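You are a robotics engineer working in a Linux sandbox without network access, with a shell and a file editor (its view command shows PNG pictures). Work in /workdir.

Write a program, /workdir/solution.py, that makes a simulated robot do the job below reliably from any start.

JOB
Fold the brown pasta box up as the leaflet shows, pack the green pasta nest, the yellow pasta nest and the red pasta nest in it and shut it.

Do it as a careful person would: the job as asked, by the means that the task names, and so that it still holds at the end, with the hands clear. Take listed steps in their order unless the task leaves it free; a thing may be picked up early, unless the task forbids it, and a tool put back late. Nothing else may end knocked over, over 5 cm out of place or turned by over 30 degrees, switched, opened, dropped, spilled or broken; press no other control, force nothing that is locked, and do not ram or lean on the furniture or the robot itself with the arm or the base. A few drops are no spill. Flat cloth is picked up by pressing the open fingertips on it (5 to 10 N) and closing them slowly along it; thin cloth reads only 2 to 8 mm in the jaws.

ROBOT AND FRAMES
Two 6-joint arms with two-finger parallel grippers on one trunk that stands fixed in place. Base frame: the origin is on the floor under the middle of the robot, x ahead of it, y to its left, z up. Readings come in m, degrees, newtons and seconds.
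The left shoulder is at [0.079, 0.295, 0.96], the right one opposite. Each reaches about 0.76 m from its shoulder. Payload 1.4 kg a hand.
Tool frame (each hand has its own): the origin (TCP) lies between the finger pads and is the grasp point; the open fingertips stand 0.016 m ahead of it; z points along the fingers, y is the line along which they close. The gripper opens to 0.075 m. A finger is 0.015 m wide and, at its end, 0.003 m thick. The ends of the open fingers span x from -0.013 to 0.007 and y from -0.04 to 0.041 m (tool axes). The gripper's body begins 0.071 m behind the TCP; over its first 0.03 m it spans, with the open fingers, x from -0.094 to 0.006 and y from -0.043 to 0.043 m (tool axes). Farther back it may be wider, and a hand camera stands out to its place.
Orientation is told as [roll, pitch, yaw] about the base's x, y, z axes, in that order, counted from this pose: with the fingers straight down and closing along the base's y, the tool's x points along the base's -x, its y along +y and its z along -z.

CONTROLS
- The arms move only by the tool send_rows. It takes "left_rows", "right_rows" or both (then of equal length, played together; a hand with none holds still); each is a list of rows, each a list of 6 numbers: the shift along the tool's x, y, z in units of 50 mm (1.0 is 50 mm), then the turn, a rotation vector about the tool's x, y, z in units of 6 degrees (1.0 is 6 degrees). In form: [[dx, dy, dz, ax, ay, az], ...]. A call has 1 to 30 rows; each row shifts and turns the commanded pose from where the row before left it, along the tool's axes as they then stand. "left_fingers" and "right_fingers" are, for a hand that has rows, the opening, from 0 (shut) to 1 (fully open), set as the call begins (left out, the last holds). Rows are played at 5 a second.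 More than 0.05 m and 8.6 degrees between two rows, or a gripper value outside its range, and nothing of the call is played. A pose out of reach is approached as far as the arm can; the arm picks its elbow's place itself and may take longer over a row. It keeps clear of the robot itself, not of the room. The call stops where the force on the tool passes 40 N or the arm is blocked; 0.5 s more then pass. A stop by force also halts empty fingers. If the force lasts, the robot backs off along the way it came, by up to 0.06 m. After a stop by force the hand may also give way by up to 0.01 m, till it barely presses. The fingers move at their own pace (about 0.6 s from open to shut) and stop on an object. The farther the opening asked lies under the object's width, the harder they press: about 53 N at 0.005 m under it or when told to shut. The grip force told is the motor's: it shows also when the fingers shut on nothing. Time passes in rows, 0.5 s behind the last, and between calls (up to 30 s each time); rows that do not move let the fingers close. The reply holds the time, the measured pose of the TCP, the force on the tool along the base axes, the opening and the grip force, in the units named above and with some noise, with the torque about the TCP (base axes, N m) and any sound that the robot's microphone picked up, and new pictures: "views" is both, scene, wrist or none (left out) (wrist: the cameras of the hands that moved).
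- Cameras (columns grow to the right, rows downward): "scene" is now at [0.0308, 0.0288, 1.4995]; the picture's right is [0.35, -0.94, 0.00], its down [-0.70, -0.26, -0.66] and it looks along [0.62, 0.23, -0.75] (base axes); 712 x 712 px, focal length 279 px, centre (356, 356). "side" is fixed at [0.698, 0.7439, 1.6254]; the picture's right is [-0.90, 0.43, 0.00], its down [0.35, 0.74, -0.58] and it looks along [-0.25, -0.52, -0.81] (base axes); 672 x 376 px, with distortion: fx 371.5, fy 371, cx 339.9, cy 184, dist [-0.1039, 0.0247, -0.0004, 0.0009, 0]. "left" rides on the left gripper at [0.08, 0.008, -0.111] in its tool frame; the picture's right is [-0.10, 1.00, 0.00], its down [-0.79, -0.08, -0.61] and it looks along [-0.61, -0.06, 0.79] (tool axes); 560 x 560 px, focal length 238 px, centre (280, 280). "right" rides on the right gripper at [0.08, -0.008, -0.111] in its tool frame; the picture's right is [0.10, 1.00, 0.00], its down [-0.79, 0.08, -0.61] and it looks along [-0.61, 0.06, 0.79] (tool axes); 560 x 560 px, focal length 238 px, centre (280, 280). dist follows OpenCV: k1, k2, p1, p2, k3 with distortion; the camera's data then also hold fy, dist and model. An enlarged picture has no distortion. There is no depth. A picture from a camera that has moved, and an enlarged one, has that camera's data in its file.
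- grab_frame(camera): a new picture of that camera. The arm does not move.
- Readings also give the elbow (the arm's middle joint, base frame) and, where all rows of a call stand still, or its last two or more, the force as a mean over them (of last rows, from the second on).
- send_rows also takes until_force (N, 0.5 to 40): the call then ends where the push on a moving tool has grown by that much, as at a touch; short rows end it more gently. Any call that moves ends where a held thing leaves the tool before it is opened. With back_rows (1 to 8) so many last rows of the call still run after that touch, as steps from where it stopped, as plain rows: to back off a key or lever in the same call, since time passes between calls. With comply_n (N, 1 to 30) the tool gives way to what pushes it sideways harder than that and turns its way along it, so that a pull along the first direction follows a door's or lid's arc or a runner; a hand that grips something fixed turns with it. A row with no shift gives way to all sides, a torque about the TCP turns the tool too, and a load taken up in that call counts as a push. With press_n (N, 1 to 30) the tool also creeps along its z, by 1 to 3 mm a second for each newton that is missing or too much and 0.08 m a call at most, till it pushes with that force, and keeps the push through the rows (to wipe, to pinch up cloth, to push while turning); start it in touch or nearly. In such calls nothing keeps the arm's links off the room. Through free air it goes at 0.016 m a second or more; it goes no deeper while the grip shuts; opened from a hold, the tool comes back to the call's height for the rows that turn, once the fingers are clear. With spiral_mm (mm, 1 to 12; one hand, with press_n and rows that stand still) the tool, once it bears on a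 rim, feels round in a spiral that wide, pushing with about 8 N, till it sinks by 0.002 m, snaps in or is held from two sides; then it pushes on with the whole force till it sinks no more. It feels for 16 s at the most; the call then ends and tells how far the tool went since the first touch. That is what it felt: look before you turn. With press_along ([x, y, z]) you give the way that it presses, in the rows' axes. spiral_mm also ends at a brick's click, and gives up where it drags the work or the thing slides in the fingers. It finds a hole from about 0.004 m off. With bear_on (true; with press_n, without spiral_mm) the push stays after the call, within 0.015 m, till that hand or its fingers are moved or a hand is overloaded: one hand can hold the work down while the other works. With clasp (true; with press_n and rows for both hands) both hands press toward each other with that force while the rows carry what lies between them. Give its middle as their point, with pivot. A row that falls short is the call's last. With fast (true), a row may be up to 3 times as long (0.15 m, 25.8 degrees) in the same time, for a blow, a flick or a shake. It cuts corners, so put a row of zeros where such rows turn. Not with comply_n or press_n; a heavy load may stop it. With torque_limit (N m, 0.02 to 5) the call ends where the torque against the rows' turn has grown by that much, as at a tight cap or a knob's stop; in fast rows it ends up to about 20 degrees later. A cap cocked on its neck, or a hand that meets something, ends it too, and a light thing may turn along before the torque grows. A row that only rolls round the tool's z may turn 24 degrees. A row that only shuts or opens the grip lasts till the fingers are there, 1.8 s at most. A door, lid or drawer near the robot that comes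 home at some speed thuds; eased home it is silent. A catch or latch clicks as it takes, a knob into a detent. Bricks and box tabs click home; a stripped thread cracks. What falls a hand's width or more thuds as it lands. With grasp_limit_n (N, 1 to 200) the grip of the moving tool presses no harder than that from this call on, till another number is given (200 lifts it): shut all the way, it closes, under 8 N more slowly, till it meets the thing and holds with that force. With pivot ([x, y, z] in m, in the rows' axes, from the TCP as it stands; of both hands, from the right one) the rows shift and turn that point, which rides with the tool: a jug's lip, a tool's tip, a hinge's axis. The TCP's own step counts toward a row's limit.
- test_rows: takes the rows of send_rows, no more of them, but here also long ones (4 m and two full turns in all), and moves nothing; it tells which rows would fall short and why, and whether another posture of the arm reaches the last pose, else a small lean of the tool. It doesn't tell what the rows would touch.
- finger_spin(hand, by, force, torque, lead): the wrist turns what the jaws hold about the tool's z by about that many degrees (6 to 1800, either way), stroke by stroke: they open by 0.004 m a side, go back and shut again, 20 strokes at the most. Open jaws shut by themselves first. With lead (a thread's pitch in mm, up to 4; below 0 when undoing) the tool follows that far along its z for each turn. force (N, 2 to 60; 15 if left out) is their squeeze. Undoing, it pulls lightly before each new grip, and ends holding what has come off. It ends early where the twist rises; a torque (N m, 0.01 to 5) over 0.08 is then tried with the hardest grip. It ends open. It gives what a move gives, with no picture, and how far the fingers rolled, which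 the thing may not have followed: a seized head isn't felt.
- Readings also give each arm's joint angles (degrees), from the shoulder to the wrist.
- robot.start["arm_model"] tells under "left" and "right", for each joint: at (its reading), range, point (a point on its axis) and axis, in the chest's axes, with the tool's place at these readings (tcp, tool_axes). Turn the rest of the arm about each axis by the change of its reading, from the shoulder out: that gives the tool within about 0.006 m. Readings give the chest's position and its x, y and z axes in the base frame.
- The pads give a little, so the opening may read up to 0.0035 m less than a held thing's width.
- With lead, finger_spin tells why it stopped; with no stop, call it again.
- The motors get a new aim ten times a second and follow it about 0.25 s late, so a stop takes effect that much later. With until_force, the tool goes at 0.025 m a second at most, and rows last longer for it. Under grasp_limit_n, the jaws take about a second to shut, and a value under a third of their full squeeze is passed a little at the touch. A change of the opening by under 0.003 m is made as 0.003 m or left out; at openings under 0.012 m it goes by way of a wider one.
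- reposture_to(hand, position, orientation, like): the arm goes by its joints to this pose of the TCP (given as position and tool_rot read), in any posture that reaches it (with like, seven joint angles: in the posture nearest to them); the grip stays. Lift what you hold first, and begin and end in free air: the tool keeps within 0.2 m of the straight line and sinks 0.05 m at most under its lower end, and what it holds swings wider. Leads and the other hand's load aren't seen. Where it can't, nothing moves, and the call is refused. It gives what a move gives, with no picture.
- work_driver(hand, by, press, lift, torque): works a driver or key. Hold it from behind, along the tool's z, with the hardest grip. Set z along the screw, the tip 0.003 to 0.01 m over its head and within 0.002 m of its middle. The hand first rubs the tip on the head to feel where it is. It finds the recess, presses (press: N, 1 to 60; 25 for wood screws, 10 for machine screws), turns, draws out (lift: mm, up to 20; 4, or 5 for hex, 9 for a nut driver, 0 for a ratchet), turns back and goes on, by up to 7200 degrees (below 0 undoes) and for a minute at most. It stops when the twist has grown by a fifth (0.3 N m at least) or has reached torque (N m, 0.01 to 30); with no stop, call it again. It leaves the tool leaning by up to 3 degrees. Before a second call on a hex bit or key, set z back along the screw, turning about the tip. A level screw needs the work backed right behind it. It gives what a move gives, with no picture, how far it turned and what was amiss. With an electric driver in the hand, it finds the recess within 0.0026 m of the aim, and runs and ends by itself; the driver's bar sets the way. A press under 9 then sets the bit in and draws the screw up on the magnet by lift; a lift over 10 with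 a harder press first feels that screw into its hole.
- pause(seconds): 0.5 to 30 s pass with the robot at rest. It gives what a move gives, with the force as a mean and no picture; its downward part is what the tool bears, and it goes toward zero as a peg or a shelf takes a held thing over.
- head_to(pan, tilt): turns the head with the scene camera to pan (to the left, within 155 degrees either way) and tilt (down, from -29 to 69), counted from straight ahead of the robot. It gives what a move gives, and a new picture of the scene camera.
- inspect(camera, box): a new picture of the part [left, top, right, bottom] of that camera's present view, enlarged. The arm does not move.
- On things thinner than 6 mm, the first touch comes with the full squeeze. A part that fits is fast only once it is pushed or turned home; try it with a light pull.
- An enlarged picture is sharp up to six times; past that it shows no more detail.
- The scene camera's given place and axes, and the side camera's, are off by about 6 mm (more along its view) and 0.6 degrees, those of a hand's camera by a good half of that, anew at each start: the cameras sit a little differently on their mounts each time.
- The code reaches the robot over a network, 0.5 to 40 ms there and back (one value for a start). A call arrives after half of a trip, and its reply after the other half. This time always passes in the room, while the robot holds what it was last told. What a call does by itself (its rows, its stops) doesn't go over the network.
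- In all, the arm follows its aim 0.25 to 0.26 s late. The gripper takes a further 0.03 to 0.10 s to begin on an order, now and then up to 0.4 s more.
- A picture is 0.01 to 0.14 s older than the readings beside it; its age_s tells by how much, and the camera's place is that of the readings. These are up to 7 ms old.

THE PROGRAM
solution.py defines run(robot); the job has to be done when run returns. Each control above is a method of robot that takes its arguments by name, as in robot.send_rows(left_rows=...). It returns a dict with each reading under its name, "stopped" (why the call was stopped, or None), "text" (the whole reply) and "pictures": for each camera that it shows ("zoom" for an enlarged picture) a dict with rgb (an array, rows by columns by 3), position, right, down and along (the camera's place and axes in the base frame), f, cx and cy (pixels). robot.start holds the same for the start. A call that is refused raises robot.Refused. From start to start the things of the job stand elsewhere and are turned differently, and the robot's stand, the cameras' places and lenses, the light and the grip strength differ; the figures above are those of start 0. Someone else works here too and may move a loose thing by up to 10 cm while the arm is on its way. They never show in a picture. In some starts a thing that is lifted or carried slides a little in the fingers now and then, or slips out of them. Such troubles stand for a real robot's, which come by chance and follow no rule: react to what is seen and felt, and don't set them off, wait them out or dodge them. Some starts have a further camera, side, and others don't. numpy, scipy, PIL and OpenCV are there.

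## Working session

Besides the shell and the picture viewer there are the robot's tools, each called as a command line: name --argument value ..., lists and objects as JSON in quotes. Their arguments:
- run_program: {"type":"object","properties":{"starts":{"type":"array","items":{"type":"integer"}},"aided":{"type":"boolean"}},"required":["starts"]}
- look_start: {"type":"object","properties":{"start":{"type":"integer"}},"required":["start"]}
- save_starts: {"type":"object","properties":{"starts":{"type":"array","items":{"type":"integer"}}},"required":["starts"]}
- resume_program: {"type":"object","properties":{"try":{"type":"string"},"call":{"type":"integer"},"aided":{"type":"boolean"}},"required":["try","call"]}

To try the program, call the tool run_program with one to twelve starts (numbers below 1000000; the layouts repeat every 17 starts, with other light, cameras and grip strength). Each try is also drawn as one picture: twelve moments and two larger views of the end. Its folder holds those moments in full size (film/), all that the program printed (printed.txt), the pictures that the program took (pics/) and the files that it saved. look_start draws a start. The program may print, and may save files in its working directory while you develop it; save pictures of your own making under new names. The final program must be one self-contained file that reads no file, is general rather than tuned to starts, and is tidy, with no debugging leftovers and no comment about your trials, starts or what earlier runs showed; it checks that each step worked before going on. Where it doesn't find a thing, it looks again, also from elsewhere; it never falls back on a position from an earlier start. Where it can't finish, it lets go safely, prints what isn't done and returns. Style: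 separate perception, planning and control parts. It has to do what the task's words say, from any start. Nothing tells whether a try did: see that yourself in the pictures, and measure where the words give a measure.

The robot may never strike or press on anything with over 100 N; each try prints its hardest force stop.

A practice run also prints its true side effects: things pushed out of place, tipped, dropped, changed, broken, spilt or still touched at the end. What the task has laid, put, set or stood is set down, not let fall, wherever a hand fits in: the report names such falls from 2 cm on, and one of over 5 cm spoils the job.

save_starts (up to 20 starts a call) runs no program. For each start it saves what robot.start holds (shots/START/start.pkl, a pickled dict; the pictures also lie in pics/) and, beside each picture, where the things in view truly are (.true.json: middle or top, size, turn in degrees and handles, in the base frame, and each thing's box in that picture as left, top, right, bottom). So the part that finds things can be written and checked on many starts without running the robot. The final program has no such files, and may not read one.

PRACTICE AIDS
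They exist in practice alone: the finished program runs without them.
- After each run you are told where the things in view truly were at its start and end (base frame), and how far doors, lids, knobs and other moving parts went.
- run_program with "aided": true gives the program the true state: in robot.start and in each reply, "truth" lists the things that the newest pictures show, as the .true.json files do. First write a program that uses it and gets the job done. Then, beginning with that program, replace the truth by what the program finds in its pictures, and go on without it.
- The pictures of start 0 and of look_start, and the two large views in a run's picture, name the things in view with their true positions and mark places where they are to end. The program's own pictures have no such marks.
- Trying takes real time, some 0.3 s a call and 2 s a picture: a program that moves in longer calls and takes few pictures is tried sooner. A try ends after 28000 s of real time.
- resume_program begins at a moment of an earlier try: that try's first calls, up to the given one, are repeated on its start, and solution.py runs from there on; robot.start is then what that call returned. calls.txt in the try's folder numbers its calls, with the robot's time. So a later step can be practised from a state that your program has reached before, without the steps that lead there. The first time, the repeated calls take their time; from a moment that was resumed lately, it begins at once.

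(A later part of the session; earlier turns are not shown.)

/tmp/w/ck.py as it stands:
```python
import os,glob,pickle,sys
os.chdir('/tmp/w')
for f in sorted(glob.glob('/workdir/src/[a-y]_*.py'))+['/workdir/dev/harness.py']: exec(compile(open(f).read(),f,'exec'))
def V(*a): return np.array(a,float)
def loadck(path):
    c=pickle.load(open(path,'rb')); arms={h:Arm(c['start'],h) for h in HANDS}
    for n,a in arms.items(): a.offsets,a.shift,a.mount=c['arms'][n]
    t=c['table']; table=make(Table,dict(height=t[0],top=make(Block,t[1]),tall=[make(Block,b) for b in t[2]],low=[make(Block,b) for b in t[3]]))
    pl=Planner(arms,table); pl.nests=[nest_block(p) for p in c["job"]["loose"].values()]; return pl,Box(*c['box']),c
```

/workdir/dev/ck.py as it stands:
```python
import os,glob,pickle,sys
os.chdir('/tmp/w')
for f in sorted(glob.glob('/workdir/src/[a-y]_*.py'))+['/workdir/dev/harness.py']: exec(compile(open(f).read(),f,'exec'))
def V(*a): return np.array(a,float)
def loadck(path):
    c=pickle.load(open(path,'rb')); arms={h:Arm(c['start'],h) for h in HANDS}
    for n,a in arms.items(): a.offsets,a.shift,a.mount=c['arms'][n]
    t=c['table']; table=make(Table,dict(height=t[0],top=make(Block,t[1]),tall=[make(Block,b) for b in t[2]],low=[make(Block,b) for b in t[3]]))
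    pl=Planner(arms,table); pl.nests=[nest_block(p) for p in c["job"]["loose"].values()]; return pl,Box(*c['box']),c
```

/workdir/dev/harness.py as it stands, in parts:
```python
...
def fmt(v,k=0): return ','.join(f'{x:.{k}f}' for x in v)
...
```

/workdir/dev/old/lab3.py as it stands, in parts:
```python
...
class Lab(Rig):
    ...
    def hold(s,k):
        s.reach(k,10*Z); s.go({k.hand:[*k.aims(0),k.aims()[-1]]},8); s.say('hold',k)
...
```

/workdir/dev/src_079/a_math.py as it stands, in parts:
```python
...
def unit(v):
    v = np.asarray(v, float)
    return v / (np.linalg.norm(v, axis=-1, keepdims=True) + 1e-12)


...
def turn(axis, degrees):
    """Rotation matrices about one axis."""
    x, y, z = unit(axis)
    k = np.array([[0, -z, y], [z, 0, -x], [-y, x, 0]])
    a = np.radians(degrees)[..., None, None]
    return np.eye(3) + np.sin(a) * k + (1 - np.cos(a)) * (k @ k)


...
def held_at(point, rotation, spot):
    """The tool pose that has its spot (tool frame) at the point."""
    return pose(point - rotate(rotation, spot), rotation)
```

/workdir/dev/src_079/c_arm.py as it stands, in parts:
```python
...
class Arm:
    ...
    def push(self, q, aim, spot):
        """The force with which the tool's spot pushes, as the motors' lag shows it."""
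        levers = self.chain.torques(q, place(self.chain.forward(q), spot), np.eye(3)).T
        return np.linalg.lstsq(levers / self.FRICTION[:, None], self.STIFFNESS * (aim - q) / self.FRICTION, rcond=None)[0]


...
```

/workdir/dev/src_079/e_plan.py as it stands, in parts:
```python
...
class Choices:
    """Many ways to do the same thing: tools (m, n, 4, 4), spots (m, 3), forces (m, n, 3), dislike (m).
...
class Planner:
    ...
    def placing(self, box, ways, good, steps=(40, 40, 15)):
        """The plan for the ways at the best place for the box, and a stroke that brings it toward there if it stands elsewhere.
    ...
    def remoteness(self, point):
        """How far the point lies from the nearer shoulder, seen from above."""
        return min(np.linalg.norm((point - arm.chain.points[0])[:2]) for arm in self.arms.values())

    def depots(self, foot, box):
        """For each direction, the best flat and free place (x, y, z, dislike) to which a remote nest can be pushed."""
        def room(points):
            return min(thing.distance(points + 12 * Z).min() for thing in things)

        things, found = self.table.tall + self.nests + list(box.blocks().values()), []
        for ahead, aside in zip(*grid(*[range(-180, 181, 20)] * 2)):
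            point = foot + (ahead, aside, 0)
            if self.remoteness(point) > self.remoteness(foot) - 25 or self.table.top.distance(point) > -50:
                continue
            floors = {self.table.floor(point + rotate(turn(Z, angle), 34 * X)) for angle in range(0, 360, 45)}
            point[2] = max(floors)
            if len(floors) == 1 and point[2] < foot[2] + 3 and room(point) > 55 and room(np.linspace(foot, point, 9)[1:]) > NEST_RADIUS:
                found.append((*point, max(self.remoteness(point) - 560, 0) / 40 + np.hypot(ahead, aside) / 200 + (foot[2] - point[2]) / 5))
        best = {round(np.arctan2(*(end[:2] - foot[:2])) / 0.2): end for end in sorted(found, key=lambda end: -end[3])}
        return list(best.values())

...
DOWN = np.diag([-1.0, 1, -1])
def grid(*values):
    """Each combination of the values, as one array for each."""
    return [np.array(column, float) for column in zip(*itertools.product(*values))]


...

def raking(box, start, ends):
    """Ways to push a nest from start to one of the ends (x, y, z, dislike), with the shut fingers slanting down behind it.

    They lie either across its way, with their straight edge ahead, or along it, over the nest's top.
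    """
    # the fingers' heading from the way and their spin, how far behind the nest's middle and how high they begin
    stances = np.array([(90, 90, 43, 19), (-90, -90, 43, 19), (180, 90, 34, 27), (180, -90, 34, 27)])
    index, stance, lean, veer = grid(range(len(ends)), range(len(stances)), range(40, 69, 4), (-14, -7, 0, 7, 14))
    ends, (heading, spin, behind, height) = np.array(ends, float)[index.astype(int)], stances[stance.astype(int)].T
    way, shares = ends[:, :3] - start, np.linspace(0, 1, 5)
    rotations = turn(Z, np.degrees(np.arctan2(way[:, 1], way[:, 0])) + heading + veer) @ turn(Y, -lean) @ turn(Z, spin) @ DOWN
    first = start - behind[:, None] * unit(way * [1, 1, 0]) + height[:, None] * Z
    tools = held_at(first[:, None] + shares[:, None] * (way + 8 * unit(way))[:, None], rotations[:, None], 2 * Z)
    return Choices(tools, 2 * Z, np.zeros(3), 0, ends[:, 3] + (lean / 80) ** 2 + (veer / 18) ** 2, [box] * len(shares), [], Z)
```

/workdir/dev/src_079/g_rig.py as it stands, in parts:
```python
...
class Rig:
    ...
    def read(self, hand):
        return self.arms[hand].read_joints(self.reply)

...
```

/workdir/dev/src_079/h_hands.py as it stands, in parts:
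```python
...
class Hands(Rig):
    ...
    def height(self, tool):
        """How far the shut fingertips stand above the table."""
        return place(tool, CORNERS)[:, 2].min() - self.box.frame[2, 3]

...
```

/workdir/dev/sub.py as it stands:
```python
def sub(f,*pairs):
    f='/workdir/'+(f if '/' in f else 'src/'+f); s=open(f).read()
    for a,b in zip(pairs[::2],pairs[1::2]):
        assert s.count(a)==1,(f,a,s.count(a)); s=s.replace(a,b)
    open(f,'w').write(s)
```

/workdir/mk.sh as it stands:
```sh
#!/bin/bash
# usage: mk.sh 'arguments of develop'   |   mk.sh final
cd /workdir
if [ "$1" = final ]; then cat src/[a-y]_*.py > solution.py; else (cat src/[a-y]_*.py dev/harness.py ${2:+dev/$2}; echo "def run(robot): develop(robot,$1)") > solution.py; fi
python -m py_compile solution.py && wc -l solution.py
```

View /workdir/runs/079_start62/film.png

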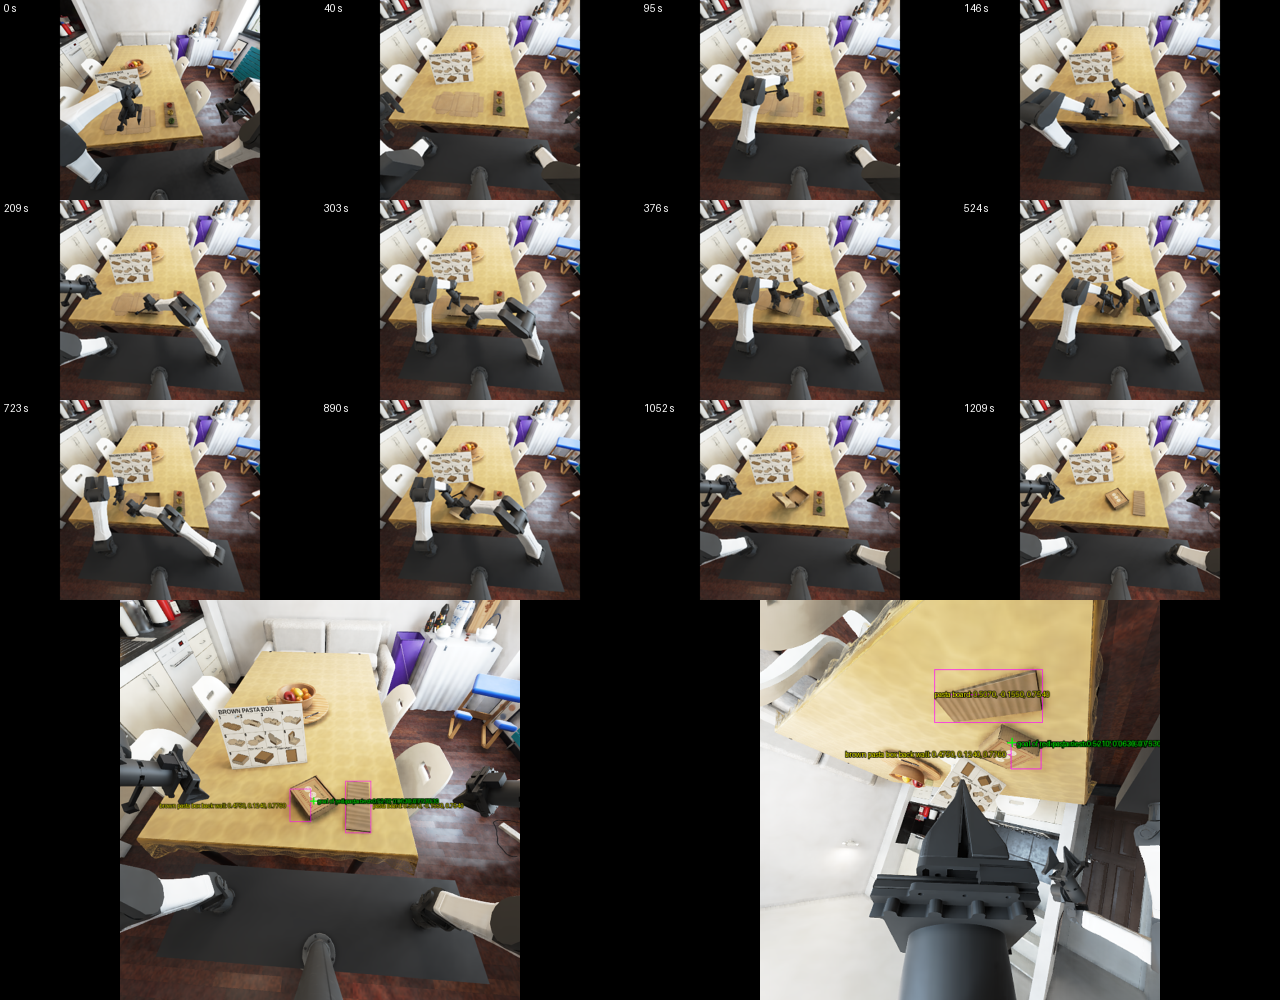

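```bash
cd /workdir; cat > /tmp/ed6.py <<'EOF'
exec(open('/workdir/dev/sub.py').read())
sub('e_plan.py',"index, stance, lean, veer = grid(range(len(ends)), range(len(stances)), range(40, 69, 4), (-14, -7, 0, 7, 14))",
"index, stance, lean = grid(range(len(ends)), range(len(stances)), range(40, 69, 2))",
" + heading + veer)"," + heading)"," + (lean / 80) ** 2 + (veer / 18) ** 2,"," + (lean / 80) ** 2,",
"foot[:2])) / 0.2)","foot[:2])) / 0.08)")
EOF
python /tmp/ed6.py; ls /tmp/t_rake.py /tmp/w >/dev/null && python /tmp/t_rake.py 070_start16:466 070_start7:499 071_start0:521 073_start34:508 079_start67:541 $(echo 079_start51:$(grep NESTS runs/079_start51/log.txt | sed -n 3p | sed 's/.*#\([0-9]*\).*/\1/')) | grep -v '^     ' -A0 --no-group-separator >/dev/null; python /tmp/t_rake.py 070_start16:466 070_start7:499 071_start0:521 073_start34:508 079_start67:541 079_start51:$(grep NESTS runs/079_start51/log.txt | sed -n 3p | sed 's/.*#\([0-9]*\).*/\1/') | awk '/^     /{if(n++<1)print; next}{n=0; print substr($0,1,70)}'
```

```text
070_start16 box 492,113 59 foot 721,10,756 remote 722 board ['801,20',
   26 depots 0s
     left 4.2 way -43,-107,0 lean 62 rel 90 x -0.4,-0.9,-0.0
   18 depots 1s
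     right 0.8 way -108,-22,0 lean 46 rel 180 x -0.2,1.0,-0.0
   carry None 555
070_start7 box 518,113 58 foot 704,-30,758 remote 698 board ['777,-16'
   20 depots 0s
     right 1.7 way -126,-105,0 lean 60 rel 180 x 0.6,-0.8,-0.0
   carry None 551
071_start0 box 484,54 45 foot 724,15,758 remote 723 board ['783,11', '
   31 depots 0s
     left 4.8 way -23,-68,0 lean 58 rel 90 x -0.3,-0.9,-0.0
   23 depots 1s
     right 1.4 way -148,-21,0 lean 58 rel 180 x -0.1,1.0,-0.0
   carry 0.4 556
073_start34 box 483,107 54 foot 700,1,757 remote 706 board ['786,5', '
   28 depots 0s
     right 2.3 way -126,-105,0 lean 66 rel 180 x 0.6,-0.8,-0.0
   carry None 557
079_start67 box 525,58 45 foot 719,1,758 remote 723 board ['795,14', '
   27 depots 0s
079_start51 box 493,73 45 foot 707,9,756 remote 709 board ['786,14', '
   29 depots 0s
     left 3.9 way -23,-68,0 lean 52 rel 90 x -0.3,-0.9,-0.0
   22 depots 1s
     right 1.1 way -107,-64,0 lean 52 rel 180 x 0.5,-0.9,-0.0
   carry 0.3 560
```

```bash
cd /workdir; cat > /tmp/t_rake2.py <<'EOF'
exec(open('/workdir/dev/ck.py').read())
import time
pl,box,c=loadck('/workdir/runs/079_start67/ck/541.pkl'); foot0=c['job']['loose']['red']; pl.nests=[]
for d in [(0,0),(8,0),(15,0),(25,0),(0,-40),(0,30)]:
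    foot=foot0+[*d,0]; t=time.time()
    plan,move=pl.placing(box,functools.partial(fetching_ways,foot=foot,depots=pl.depots),3.0)
    print(d,round(pl.remoteness(foot)),plan and (plan[0].hand,round(plan[0].cost,1),fmt(plan[0].points[-1]-plan[0].points[0])),move and fmt(move.boxes[-1].frame[:2,3]-box.frame[:2,3]),f'{time.time()-t:.0f}s',flush=True)
EOF
timeout 560 python /tmp/t_rake2.py
```

```text
(0, 0) 723 ('left', np.float64(4.0), '-43,-107,0') -40,-0 26s
(8, 0) 731 ('left', np.float64(5.0), '-23,-68,0') -40,-0 74s
(15, 0) 737 None None 286s
```

```bash
cd /workdir; python - <<'EOF'
s=open('/workdir/src/e_plan.py').read()
i=s.index('def raking(')
s=s[:i]+'''def raking(box, start, ends):
    """Ways to push a nest from start to one of the ends (x, y, z, dislike), with the shut fingers slanting down behind it.

    They lie either across its way, with their straight edge ahead, or along it, over the nest's top.
    Where they can't reach behind it, they press on its top, which gives a poorer hold.
    """
    # the fingers' heading from the way and their spin, how far behind the nest's middle and how high they begin, and their push
    stances = np.array([row for spin in (-90, 90) for row in ((spin, spin, 43, 19, 0), (180, spin, 34, 27, 0), (180, spin, -17, 33, 4))])
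    index, stance, lean = grid(range(len(ends)), range(len(stances)), range(40, 69, 2))
    ends, (heading, spin, behind, height, push) = np.array(ends, float)[index.astype(int)], stances[stance.astype(int)].T
    way, shares = ends[:, :3] - start, np.linspace(0, 1, 5)
    rotations = turn(Z, np.degrees(np.arctan2(way[:, 1], way[:, 0])) + heading) @ turn(Y, -lean) @ turn(Z, spin) @ DOWN
    first = start - behind[:, None] * unit(way * [1, 1, 0]) + height[:, None] * Z
    tools = held_at(first[:, None] + shares[:, None] * (way + 8 * unit(way))[:, None], rotations[:, None], 2 * Z)
    dislike = ends[:, 3] + (lean / 80) ** 2 + 4 * (push > 0)
    return Choices(tools, 2 * Z, -push[:, None, None] * Z, 0, dislike, [box] * len(shares), [], Z)
'''
open('/workdir/src/e_plan.py','w').write(s)
s=open('/tmp/t_rake2.py').read().replace("[(0,0),(8,0),(15,0),(25,0),(0,-40),(0,30)]","[(0,0),(15,0),(30,0)]").replace("fmt(plan[0].points[-1]-plan[0].points[0]))","fmt(plan[0].points[-1]-plan[0].points[0]),plan[0].forces[0,2])")
open('/tmp/t_rake2.py','w').write(s)
EOF
timeout 570 python /tmp/t_rake2.py
```

```text
(0, 0) 723 ('left', np.float64(4.0), '-43,-107,0', np.float64(0.0)) -40,-0 35s
(15, 0) 737 ('right', np.float64(6.1), '-146,-146,0', np.float64(-4.0)) None 125s
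(30, 0) 751 ('right', np.float64(6.6), '-166,-145,0', np.float64(-4.0)) None 143s
```

```bash
cd /workdir; ./mk.sh 'truth=False'; (timeout 500 python dev/dry.py 0 7 > /tmp/da.txt 2>&1 & timeout 500 python dev/dry.py 16 3 > /tmp/db.txt 2>&1; wait); cut -c1-160 /tmp/da.txt /tmp/db.txt; ./mk.sh final; rm -rf dev/src_080; cp -r src dev/src_080; grep -nE 'open\(|pickle|truth|import os|TODO|debug' solution.py; awk 'length>140' solution.py | wc -l; grep -n 'print(' solution.py; md5sum solution.py
```

```text
2577 solution.py
0 calls 383 real 79: [16 shutting the lid] DONE t=857 cpu=78 mem=144; 
7 calls 354 real 54: [16 shutting the lid] DONE t=806 cpu=131 mem=147; 
16 calls 334 real 103: [16 shutting the lid] DONE t=745 cpu=100 mem=145; 
3 calls 344 real 41: [16 shutting the lid] DONE t=773 cpu=141 mem=146; 
2430 solution.py
0
2428:            print(f'Stopped, as {trouble}. Not done:', ', '.join(name for name, _ in steps[done:]))
2430:    print('The nests are packed and the box is shut.')
82a28c6537eadf4a450b4e8fd976f665  solution.py
```

```bash
cd /workdir && md5sum solution.py && wc -l solution.py
```

```text
82a28c6537eadf4a450b4e8fd976f665  solution.py
2430 solution.py
```

run_program --starts '[102,103,104,105,106,109]'

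```text
start 102: the program ran to its end; ended at 1256 s after 577 calls; force stops 0; side effects: none; picture: runs/080_start102/film.png
truly, at the start (base frame, m): brown pasta box middle [0.428, 0.175, 0.751], turned 45.0 degrees; green pasta nest middle [0.567, -0.109, 0.771], turned -49.0 degrees; brown pasta box inside top [0.426, 0.176, 0.753], turned 45.0 degrees; yellow pasta nest middle [0.636, -0.05, 0.771], turned 1.0 degrees; red pasta nest middle [0.704, 0.008, 0.771], turned 51.0 degrees; brown pasta box back wall middle [0.356, 0.246, 0.751], turned to -0.0 degrees (shut 90.0, open 0.0); brown pasta box left back ear middle [0.275, 0.164, 0.751], turned to 0.0 degrees (shut 90.0, open 0.0); brown pasta box left side middle [0.346, 0.093, 0.751], turned to 0.0 degrees (shut 90.0, open 0.0); brown pasta box lid middle [0.289, 0.314, 0.751], turned to 0.0 degrees (shut 90.0, open 0.0); brown pasta box left lid wing middle [0.212, 0.241, 0.751], turned to 0.0 degrees (shut 90.0, open 0.0); brown pasta box right back ear middle [0.438, 0.327, 0.751], turned to 0.0 degrees (shut 90.0, open 0.0); brown pasta box right side middle [0.509, 0.257, 0.751], turned to 0.0 degrees (shut 90.0, open 0.0); brown pasta box front wall middle [0.499, 0.104, 0.751], turned to -0.0 degrees (shut 90.0, open 0.0); brown pasta box left front ear middle [0.418, 0.021, 0.751], turned to -0.0 degrees (shut 90.0, open 0.0); brown pasta box right lid wing middle [0.361, 0.39, 0.751], turned to 0.0 degrees (shut 90.0, open 0.0); brown pasta box wall top middle [0.518, 0.084, 0.751], turned to -0.0 degrees (shut 90.0, open 0.0)
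truly, at the end (base frame, m): brown pasta box middle [0.492, 0.071, 0.751], turned 49.0 degrees; green pasta nest middle [0.473, 0.024, 0.765], turned -63.0 degrees; brown pasta box inside top [0.49, 0.072, 0.753], turned 49.0 degrees; yellow pasta nest middle [0.463, 0.097, 0.765], turned -13.0 degrees; red pasta nest middle [0.515, 0.109, 0.765], turned 27.0 degrees; box leaflet middle [0.534, 0.576, 0.883], turned -62.0 degrees; brown pasta box right back ear middle [0.479, 0.168, 0.776], turned to 89.6 degrees (shut 90.0, open 0.0); brown pasta box back wall middle [0.433, 0.123, 0.776], turned to 87.5 degrees (shut 90.0, open 0.0); brown pasta box left back ear middle [0.394, 0.071, 0.776], turned to 89.4 degrees (shut 90.0, open 0.0); brown pasta box right lid wing middle [0.546, 0.14, 0.779], turned to 87.8 degrees (shut 90.0, open 0.0); brown pasta box lid middle [0.486, 0.076, 0.797], turned to 94.3 degrees (shut 90.0, open 0.0); brown pasta box right side middle [0.552, 0.14, 0.776], turned to 89.7 degrees (shut 90.0, open 0.0)
truly, parts that move: brown pasta box back wall turns from 90 (shut) to 0 (open) degrees: -0 at the start, -0.3 to 90.6 on the way, 87.5 at the end; brown pasta box left back ear turns from 90 (shut) to 0 (open) degrees: 0 at the start, -2.4 to 157.9 on the way, 89.4 at the end; brown pasta box left side turns from 90 (shut) to 0 (open) degrees: 0 at the start, 0 to 135.6 on the way, 89.1 at the end; brown pasta box lid turns from 90 (shut) to 0 (open) degrees: 0 at the start, 0 to 95.1 on the way, 94.3 at the end; brown pasta box left lid wing turns from 90 (shut) to 0 (open) degrees: 0 at the start, 0 to 165.9 on the way, 95.8 at the end; brown pasta box right back ear turns from 90 (shut) to 0 (open) degrees: 0 at the start, -5.8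 to 153 on the way, 89.6 at the end; brown pasta box right side turns from 90 (shut) to 0 (open) degrees: 0 at the start, 0 to 137.3 on the way, 89.7 at the end; brown pasta box front wall turns from 90 (shut) to 0 (open) degrees: -0 at the start, -6.2 to 93.8 on the way, 89.5 at the end
The nests are packed and the box is shut.

start 103: the program ran to its end; ended at 1219 s after 590 calls; force stops 0; side effects: none; picture: runs/080_start103/film.png
truly, at the start (base frame, m): brown pasta box middle [0.357, 0.104, 0.751], turned 45.0 degrees; green pasta nest middle [0.549, -0.174, 0.771], turned -36.0 degrees; brown pasta box inside top [0.356, 0.106, 0.753], turned 45.0 degrees; yellow pasta nest middle [0.602, -0.101, 0.771], turned 14.0 degrees; red pasta nest middle [0.655, -0.029, 0.771], turned 64.0 degrees; brown pasta box left front ear middle [0.348, -0.05, 0.751], turned to -0.0 degrees (shut 90.0, open 0.0); brown pasta box back wall middle [0.286, 0.176, 0.751], turned to -0.0 degrees (shut 90.0, open 0.0); brown pasta box right back ear middle [0.368, 0.257, 0.751], turned to 0.0 degrees (shut 90.0, open 0.0); brown pasta box right side middle [0.439, 0.186, 0.751], turned to 0.0 degrees (shut 90.0, open 0.0); brown pasta box left side middle [0.275, 0.022, 0.751], turned to 0.0 degrees (shut 90.0, open 0.0); brown pasta box right lid wing middle [0.29, 0.32, 0.751], turned to 0.0 degrees (shut 90.0, open 0.0); brown pasta box lid middle [0.218, 0.243, 0.751], turned to 0.0 degrees (shut 90.0, open 0.0); brown pasta box front wall middle [0.428, 0.033, 0.751], turned to -0.0 degrees (shut 90.0, open 0.0); brown pasta box wall top middle [0.447, 0.014, 0.751], turned to -0.0 degrees (shut 90.0, open 0.0); brown pasta box right front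 ear middle [0.511, 0.114, 0.751], turned to -0.0 degrees (shut 90.0, open 0.0); brown pasta box inner wall middle [0.467, -0.005, 0.751], turned to 0.0 degrees (shut 90.0, open 0.0)
truly, at the end (base frame, m): brown pasta box middle [0.462, 0.073, 0.751], turned 29.0 degrees; green pasta nest middle [0.427, 0.035, 0.765], turned -62.0 degrees; brown pasta box inside top [0.461, 0.074, 0.753], turned 29.0 degrees; yellow pasta nest middle [0.442, 0.105, 0.765], turned -17.0 degrees; red pasta nest middle [0.511, 0.08, 0.765], turned 37.0 degrees; box leaflet middle [0.475, 0.461, 0.883], turned -48.0 degrees; brown pasta box back wall middle [0.424, 0.14, 0.776], turned to 87.7 degrees (shut 90.0, open 0.0); brown pasta box right back ear middle [0.483, 0.168, 0.776], turned to 90.6 degrees (shut 90.0, open 0.0); brown pasta box left back ear middle [0.37, 0.104, 0.776], turned to 90.6 degrees (shut 90.0, open 0.0); brown pasta box lid middle [0.459, 0.079, 0.796], turned to 95.0 degrees (shut 90.0, open 0.0); brown pasta box right lid wing middle [0.536, 0.12, 0.778], turned to 89.3 degrees (shut 90.0, open 0.0); brown pasta box right side middle [0.542, 0.118, 0.776], turned to 89.7 degrees (shut 90.0, open 0.0); brown pasta box left lid wing middle [0.385, 0.034, 0.778], turned to 92.2 degrees (shut 90.0, open 0.0)
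truly, parts that move: brown pasta box left front ear turns from 90 (shut) to 0 (open) degrees: -0 at the start, -3.4 to 138 on the way, 89.6 at the end; brown pasta box back wall turns from 90 (shut) to 0 (open) degrees: -0 at the start, -0.1 to 90.7 on the way, 87.7 at the end; brown pasta box right back ear turns from 90 (shut) to 0 (open) degrees: 0 at the start, -3 to 154.8 on the way, 90.6 at the end; brown pasta box right side turns from 90 (shut) to 0 (open) degrees: 0 at the start, 0 to 135.9 on the way, 89.7 at the end; brown pasta box left side turns from 90 (shut) to 0 (open) degrees: 0 at the start, 0 to 136.2 on the way, 89.2 at the end; brown pasta box right lid wing turns from 90 (shut) to 0 (open) degrees: 0 at the start, 0 to 156.1 on the way, 89.3 at the end; brown pasta box lid turns from 90 (shut) to 0 (open) degrees: 0 at the start, -0.1 to 95 on the way, 95 at the end; brown pasta box front wall turns from 90 (shut) to 0 (open) degrees: -0 at the start, -5.1 to 93.7 on the way, 89.5 at the end
The nests are packed and the box is shut.

start 104: the program ran to its end; ended at 1169 s after 566 calls; force stops 0; side effects: none; picture: runs/080_start104/film.png
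truly, at the start (base frame, m): brown pasta box middle [0.322, 0.14, 0.751], turned 45.0 degrees; green pasta nest middle [0.501, -0.154, 0.771], turned -46.0 degrees; brown pasta box inside top [0.32, 0.141, 0.753], turned 45.0 degrees; yellow pasta nest middle [0.566, -0.092, 0.771], turned 4.0 degrees; red pasta nest middle [0.631, -0.03, 0.771], turned 54.0 degrees; brown pasta box right side middle [0.403, 0.221, 0.751], turned to 0.0 degrees (shut 90.0, open 0.0); brown pasta box back wall middle [0.25, 0.211, 0.751], turned to -0.0 degrees (shut 90.0, open 0.0); brown pasta box right back ear middle [0.332, 0.292, 0.751], turned to 0.0 degrees (shut 90.0, open 0.0); brown pasta box front wall middle [0.393, 0.068, 0.751], turned to -0.0 degrees (shut 90.0, open 0.0); brown pasta box right front ear middle [0.476, 0.149, 0.751], turned to -0.0 degrees (shut 90.0, open 0.0); brown pasta box left front ear middle [0.312, -0.015, 0.751], turned to -0.0 degrees (shut 90.0, open 0.0); brown pasta box lid middle [0.183, 0.278, 0.751], turned to 0.0 degrees (shut 90.0, open 0.0); brown pasta box right lid wing middle [0.255, 0.355, 0.751], turned to 0.0 degrees (shut 90.0, open 0.0); brown pasta box wall top middle [0.412, 0.049, 0.751], turned to -0.0 degrees (shut 90.0, open 0.0); brown pasta box left side middle [0.24, 0.058, 0.751], turned to 0.0 degrees (shut 90.0, open 0.0); brown pasta box left back ear middle [0.169, 0.129, 0.751], turned to 0.0 degrees (shut 90.0, open 0.0)
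truly, at the end (base frame, m): brown pasta box middle [0.459, 0.068, 0.751], turned 35.0 degrees; green pasta nest middle [0.506, 0.08, 0.765], turned -41.0 degrees; brown pasta box inside top [0.458, 0.069, 0.753], turned 35.0 degrees; yellow pasta nest middle [0.433, 0.098, 0.765], turned -9.0 degrees; red pasta nest middle [0.431, 0.024, 0.765], turned 59.0 degrees; box leaflet middle [0.425, 0.497, 0.883], turned -39.0 degrees; brown pasta box right back ear middle [0.47, 0.165, 0.776], turned to 90.3 degrees (shut 90.0, open 0.0); brown pasta box back wall middle [0.414, 0.131, 0.776], turned to 87.7 degrees (shut 90.0, open 0.0); brown pasta box left back ear middle [0.364, 0.09, 0.776], turned to 90.0 degrees (shut 90.0, open 0.0); brown pasta box lid middle [0.455, 0.073, 0.796], turned to 95.0 degrees (shut 90.0, open 0.0); brown pasta box right lid wing middle [0.526, 0.121, 0.778], turned to 94.4 degrees (shut 90.0, open 0.0); brown pasta box right side middle [0.534, 0.12, 0.776], turned to 89.7 degrees (shut 90.0, open 0.0)
truly, parts that move: brown pasta box right side turns from 90 (shut) to 0 (open) degrees: 0 at the start, 0 to 137.4 on the way, 89.7 at the end; brown pasta box back wall turns from 90 (shut) to 0 (open) degrees: -0 at the start, -0.2 to 90.6 on the way, 87.7 at the end; brown pasta box right back ear turns from 90 (shut) to 0 (open) degrees: 0 at the start, -6 to 155.8 on the way, 90.3 at the end; brown pasta box front wall turns from 90 (shut) to 0 (open) degrees: -0 at the start, -0 to 94 on the way, 89.5 at the end; brown pasta box right front ear turns from 90 (shut) to 0 (open) degrees: -0 at the start, -6 to 133 on the way, 89.6 at the end; brown pasta box left front ear turns from 90 (shut) to 0 (open) degrees: -0 at the start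, -3.4 to 135.1 on the way, 89.6 at the end; brown pasta box lid turns from 90 (shut) to 0 (open) degrees: 0 at the start, 0 to 95 on the way, 95 at the end; brown pasta box right lid wing turns from 90 (shut) to 0 (open) degrees: 0 at the start, 0 to 160.9 on the way, 94.4 at the end
The nests are packed and the box is shut.

start 105: the program ran to its end; ended at 1173 s after 564 calls; force stops 0; side effects: none; picture: runs/080_start105/film.png
truly, at the start (base frame, m): brown pasta box middle [0.476, 0.171, 0.751], turned 0.0 degrees; green pasta nest middle [0.352, -0.139, 0.771], turned -95.0 degrees; brown pasta box inside top [0.476, 0.173, 0.753], turned 0.0 degrees; yellow pasta nest middle [0.442, -0.148, 0.771], turned -45.0 degrees; red pasta nest middle [0.531, -0.156, 0.771], turned 5.0 degrees; brown pasta box left side middle [0.36, 0.171, 0.751], turned to 0.0 degrees (shut 90.0, open 0.0); brown pasta box left back ear middle [0.361, 0.271, 0.751], turned to 0.0 degrees (shut 90.0, open 0.0); brown pasta box left front ear middle [0.36, 0.069, 0.751], turned to -0.0 degrees (shut 90.0, open 0.0); brown pasta box back wall middle [0.476, 0.272, 0.751], turned to -0.0 degrees (shut 90.0, open 0.0); brown pasta box front wall middle [0.476, 0.07, 0.751], turned to -0.0 degrees (shut 90.0, open 0.0); brown pasta box wall top middle [0.476, 0.043, 0.751], turned to -0.0 degrees (shut 90.0, open 0.0); brown pasta box left lid wing middle [0.371, 0.371, 0.751], turned to 0.0 degrees (shut 90.0, open 0.0); brown pasta box inner wall middle [0.476, 0.016, 0.751], turned to 0.0 degrees (shut 90.0, open 0.0); brown pasta box lid middle [0.476, 0.367, 0.751], turned to 0.0 degrees (shut 90.0, open 0.0); brown pasta box right side middle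 [0.592, 0.171, 0.751], turned to 0.0 degrees (shut 90.0, open 0.0); brown pasta box right back ear middle [0.592, 0.271, 0.751], turned to 0.0 degrees (shut 90.0, open 0.0)
truly, at the end (base frame, m): brown pasta box middle [0.478, 0.064, 0.751], turned 43.0 degrees; green pasta nest middle [0.522, 0.082, 0.765], turned -96.0 degrees; brown pasta box inside top [0.477, 0.065, 0.753], turned 43.0 degrees; yellow pasta nest middle [0.451, 0.092, 0.765], turned -46.0 degrees; red pasta nest middle [0.455, 0.019, 0.765], turned 3.0 degrees; brown pasta box right back ear middle [0.475, 0.162, 0.776], turned to 89.5 degrees (shut 90.0, open 0.0); brown pasta box back wall middle [0.425, 0.12, 0.776], turned to 88.8 degrees (shut 90.0, open 0.0); pasta board middle [0.442, -0.148, 0.754], turned -95.0 degrees; brown pasta box left back ear middle [0.381, 0.074, 0.776], turned to 89.6 degrees (shut 90.0, open 0.0); brown pasta box lid middle [0.474, 0.068, 0.796], turned to 93.9 degrees (shut 90.0, open 0.0); brown pasta box right lid wing middle [0.539, 0.126, 0.778], turned to 91.3 degrees (shut 90.0, open 0.0); brown pasta box right side middle [0.545, 0.127, 0.776], turned to 89.6 degrees (shut 90.0, open 0.0)
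truly, parts that move: brown pasta box left side turns from 90 (shut) to 0 (open) degrees: 0 at the start, 0 to 125.7 on the way, 88.9 at the end; brown pasta box left back ear turns from 90 (shut) to 0 (open) degrees: 0 at the start, 0 to 166.2 on the way, 89.6 at the end; brown pasta box left front ear turns from 90 (shut) to 0 (open) degrees: -0 at the start, -0 to 134.3 on the way, 89.6 at the end; brown pasta box back wall turns from 90 (shut) to 0 (open) degrees: -0 at the start, -0.1 to 90.6 on the way, 88.8 at the end; brown pasta box front wall turns from 90 (shut) to 0 (open) degrees: -0 at the start, -0 to 94.5 on the way, 89.5 at the end; brown pasta box wall top turns from 90 (shut) to 0 (open) degrees: -0 at the start, -0 to 98.5 on the way, 81.7 at the end; brown pasta box left lid wing turns from 90 (shut) to 0 (open) degrees: 0 at the start, 0 to 162.7 on the way, 94.1 at the end; brown pasta box inner wall turns from 90 (shut) to 0 (open) degrees: 0 at the start, -0.6 to 109.1 on the way, 98.4 at the end
The nests are packed and the box is shut.

start 106: the program ran to its end; ended at 1244 s after 571 calls; force stops 0; side effects: none; picture: runs/080_start106/film.png
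truly, at the start (base frame, m): brown pasta box middle [0.476, 0.171, 0.751], turned 0.0 degrees; green pasta nest middle [0.359, -0.146, 0.771], turned -85.0 degrees; brown pasta box inside top [0.476, 0.173, 0.753], turned 0.0 degrees; yellow pasta nest middle [0.448, -0.137, 0.771], turned -35.0 degrees; red pasta nest middle [0.538, -0.129, 0.771], turned 15.0 degrees; pasta board middle [0.448, -0.137, 0.754], turned -85.0 degrees; brown pasta box left side middle [0.36, 0.171, 0.751], turned to 0.0 degrees (shut 90.0, open 0.0); brown pasta box left front ear middle [0.36, 0.069, 0.751], turned to -0.0 degrees (shut 90.0, open 0.0); brown pasta box left back ear middle [0.361, 0.271, 0.751], turned to 0.0 degrees (shut 90.0, open 0.0); brown pasta box inner wall middle [0.476, 0.016, 0.751], turned to 0.0 degrees (shut 90.0, open 0.0); brown pasta box wall top middle [0.476, 0.043, 0.751], turned to -0.0 degrees (shut 90.0, open 0.0); brown pasta box front wall middle [0.476, 0.07, 0.751], turned to -0.0 degrees (shut 90.0, open 0.0); brown pasta box back wall middle [0.476, 0.272, 0.751], turned to -0.0 degrees (shut 90.0, open 0.0); brown pasta box left lid wing middle [0.371, 0.371, 0.751], turned to 0.0 degrees (shut 90.0, open 0.0); brown pasta box lid middle [0.476, 0.367, 0.751], turned to 0.0 degrees (shut 90.0, open 0.0); brown pasta box right front ear middle [0.592, 0.069, 0.751], turned to -0.0 degrees (shut 90.0, open 0.0)
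truly, at the end (base frame, m): brown pasta box middle [0.515, 0.102, 0.751], turned 30.0 degrees; green pasta nest middle [0.561, 0.111, 0.765], turned -115.0 degrees; brown pasta box inside top [0.515, 0.104, 0.753], turned 30.0 degrees; yellow pasta nest middle [0.483, 0.064, 0.765], turned -64.0 degrees; red pasta nest middle [0.496, 0.134, 0.765], turned -12.0 degrees; brown pasta box back wall middle [0.476, 0.169, 0.776], turned to 87.6 degrees (shut 90.0, open 0.0); brown pasta box left back ear middle [0.423, 0.133, 0.776], turned to 90.0 degrees (shut 90.0, open 0.0); brown pasta box right back ear middle [0.534, 0.198, 0.776], turned to 90.1 degrees (shut 90.0, open 0.0); pasta board middle [0.448, -0.137, 0.754], turned -85.0 degrees; brown pasta box lid middle [0.512, 0.108, 0.796], turned to 95.0 degrees (shut 90.0, open 0.0); brown pasta box left lid wing middle [0.438, 0.063, 0.778], turned to 91.3 degrees (shut 90.0, open 0.0); brown pasta box right lid wing middle [0.588, 0.15, 0.778], turned to 91.2 degrees (shut 90.0, open 0.0); brown pasta box left side middle [0.436, 0.056, 0.776], turned to 89.7 degrees (shut 90.0, open 0.0)
truly, parts that move: brown pasta box left side turns from 90 (shut) to 0 (open) degrees: 0 at the start, 0 to 134.7 on the way, 89.7 at the end; brown pasta box left front ear turns from 90 (shut) to 0 (open) degrees: -0 at the start, -0.9 to 131.8 on the way, 89.6 at the end; brown pasta box left back ear turns from 90 (shut) to 0 (open) degrees: 0 at the start, -0.9 to 164.7 on the way, 90 at the end; brown pasta box inner wall turns from 90 (shut) to 0 (open) degrees: 0 at the start, -0.5 to 109.5 on the way, 98.5 at the end; brown pasta box wall top turns from 90 (shut) to 0 (open) degrees: -0 at the start, -0 to 98.6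 on the way, 80.6 at the end; brown pasta box front wall turns from 90 (shut) to 0 (open) degrees: -0 at the start, -0 to 94.9 on the way, 89.5 at the end; brown pasta box back wall turns from 90 (shut) to 0 (open) degrees: -0 at the start, -0.2 to 90.6 on the way, 87.6 at the end; brown pasta box left lid wing turns from 90 (shut) to 0 (open) degrees: 0 at the start, 0 to 158.6 on the way, 91.3 at the end
The nests are packed and the box is shut.

start 109: the program ran to its end; ended at 1223 s after 574 calls; force stops 0; side effects: none; picture: runs/080_start109/film.png
truly, at the start (base frame, m): brown pasta box middle [0.463, 0.14, 0.751], turned 45.0 degrees; green pasta nest middle [0.604, -0.176, 0.771], turned -36.0 degrees; brown pasta box inside top [0.462, 0.141, 0.753], turned 45.0 degrees; yellow pasta nest middle [0.657, -0.103, 0.771], turned 14.0 degrees; red pasta nest middle [0.711, -0.03, 0.771], turned 64.0 degrees; brown pasta box left back ear middle [0.31, 0.129, 0.751], turned to 0.0 degrees (shut 90.0, open 0.0); brown pasta box left lid wing middle [0.247, 0.206, 0.751], turned to 0.0 degrees (shut 90.0, open 0.0); brown pasta box back wall middle [0.392, 0.211, 0.751], turned to -0.0 degrees (shut 90.0, open 0.0); brown pasta box left side middle [0.381, 0.058, 0.751], turned to 0.0 degrees (shut 90.0, open 0.0); brown pasta box lid middle [0.324, 0.278, 0.751], turned to 0.0 degrees (shut 90.0, open 0.0); brown pasta box lid flap middle [0.26, 0.343, 0.751], turned to 0.0 degrees (shut 90.0, open 0.0); brown pasta box left front ear middle [0.454, -0.014, 0.751], turned to -0.0 degrees (shut 90.0, open 0.0); brown pasta box right back ear middle [0.474, 0.292, 0.751], turned to 0.0 degrees (shut 90.0, open 0.0); brown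 pasta box right lid wing middle [0.396, 0.355, 0.751], turned to 0.0 degrees (shut 90.0, open 0.0); brown pasta box front wall middle [0.534, 0.068, 0.751], turned to -0.0 degrees (shut 90.0, open 0.0); brown pasta box right side middle [0.545, 0.222, 0.751], turned to 0.0 degrees (shut 90.0, open 0.0)
truly, at the end (base frame, m): brown pasta box middle [0.516, 0.058, 0.751], turned 45.0 degrees; green pasta nest middle [0.497, 0.01, 0.765], turned -50.0 degrees; brown pasta box inside top [0.515, 0.059, 0.753], turned 45.0 degrees; yellow pasta nest middle [0.492, 0.084, 0.765], turned 1.0 degrees; red pasta nest middle [0.565, 0.078, 0.765], turned 42.0 degrees; box leaflet middle [0.594, 0.485, 0.883], turned -41.0 degrees; brown pasta box right back ear middle [0.511, 0.155, 0.775], turned to 90.3 degrees (shut 90.0, open 0.0); brown pasta box back wall middle [0.462, 0.113, 0.776], turned to 87.6 degrees (shut 90.0, open 0.0); brown pasta box left back ear middle [0.419, 0.065, 0.776], turned to 89.9 degrees (shut 90.0, open 0.0)
truly, parts that move: brown pasta box left back ear turns from 90 (shut) to 0 (open) degrees: 0 at the start, -2.8 to 159.8 on the way, 89.9 at the end; brown pasta box left lid wing turns from 90 (shut) to 0 (open) degrees: 0 at the start, 0 to 157.3 on the way, 91 at the end; brown pasta box back wall turns from 90 (shut) to 0 (open) degrees: -0 at the start, -0.2 to 90.7 on the way, 87.6 at the end; brown pasta box left side turns from 90 (shut) to 0 (open) degrees: 0 at the start, 0 to 135.8 on the way, 89.7 at the end; brown pasta box lid turns from 90 (shut) to 0 (open) degrees: 0 at the start, 0 to 95 on the way, 95 at the end; brown pasta box lid flap turns from 90 (shut) to 0 (open) degrees: 0 at the start, 0 to 104.6 on the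 way, 84.6 at the end; brown pasta box left front ear turns from 90 (shut) to 0 (open) degrees: -0 at the start, -2.8 to 135.5 on the way, 89.6 at the end; brown pasta box right back ear turns from 90 (shut) to 0 (open) degrees: 0 at the start, -5.7 to 163.2 on the way, 90.3 at the end
The nests are packed and the box is shut.
```

```bash
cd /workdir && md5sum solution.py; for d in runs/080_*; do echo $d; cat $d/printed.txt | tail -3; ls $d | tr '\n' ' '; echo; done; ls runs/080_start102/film
```

```text
82a28c6537eadf4a450b4e8fd976f665  solution.py
runs/080_start102
The nests are packed and the box is shut.
calls.txt film film.png pics printed.txt solution.py 
runs/080_start103
The nests are packed and the box is shut.
calls.txt film film.png pics printed.txt solution.py 
runs/080_start104
The nests are packed and the box is shut.
calls.txt film film.png pics printed.txt solution.py 
runs/080_start105
The nests are packed and the box is shut.
calls.txt film film.png pics printed.txt solution.py 
runs/080_start106
The nests are packed and the box is shut.
calls.txt film film.png pics printed.txt solution.py 
runs/080_start109
The nests are packed and the box is shut.
calls.txt film film.png pics printed.txt solution.py 
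00_0s.png
01_40s.png
02_91s.png
03_134s.png
04_194s.png
05_274s.png
06_385s.png
07_572s.png
08_785s.png
09_918s.png
10_1078s.png
11_1256s.png
```

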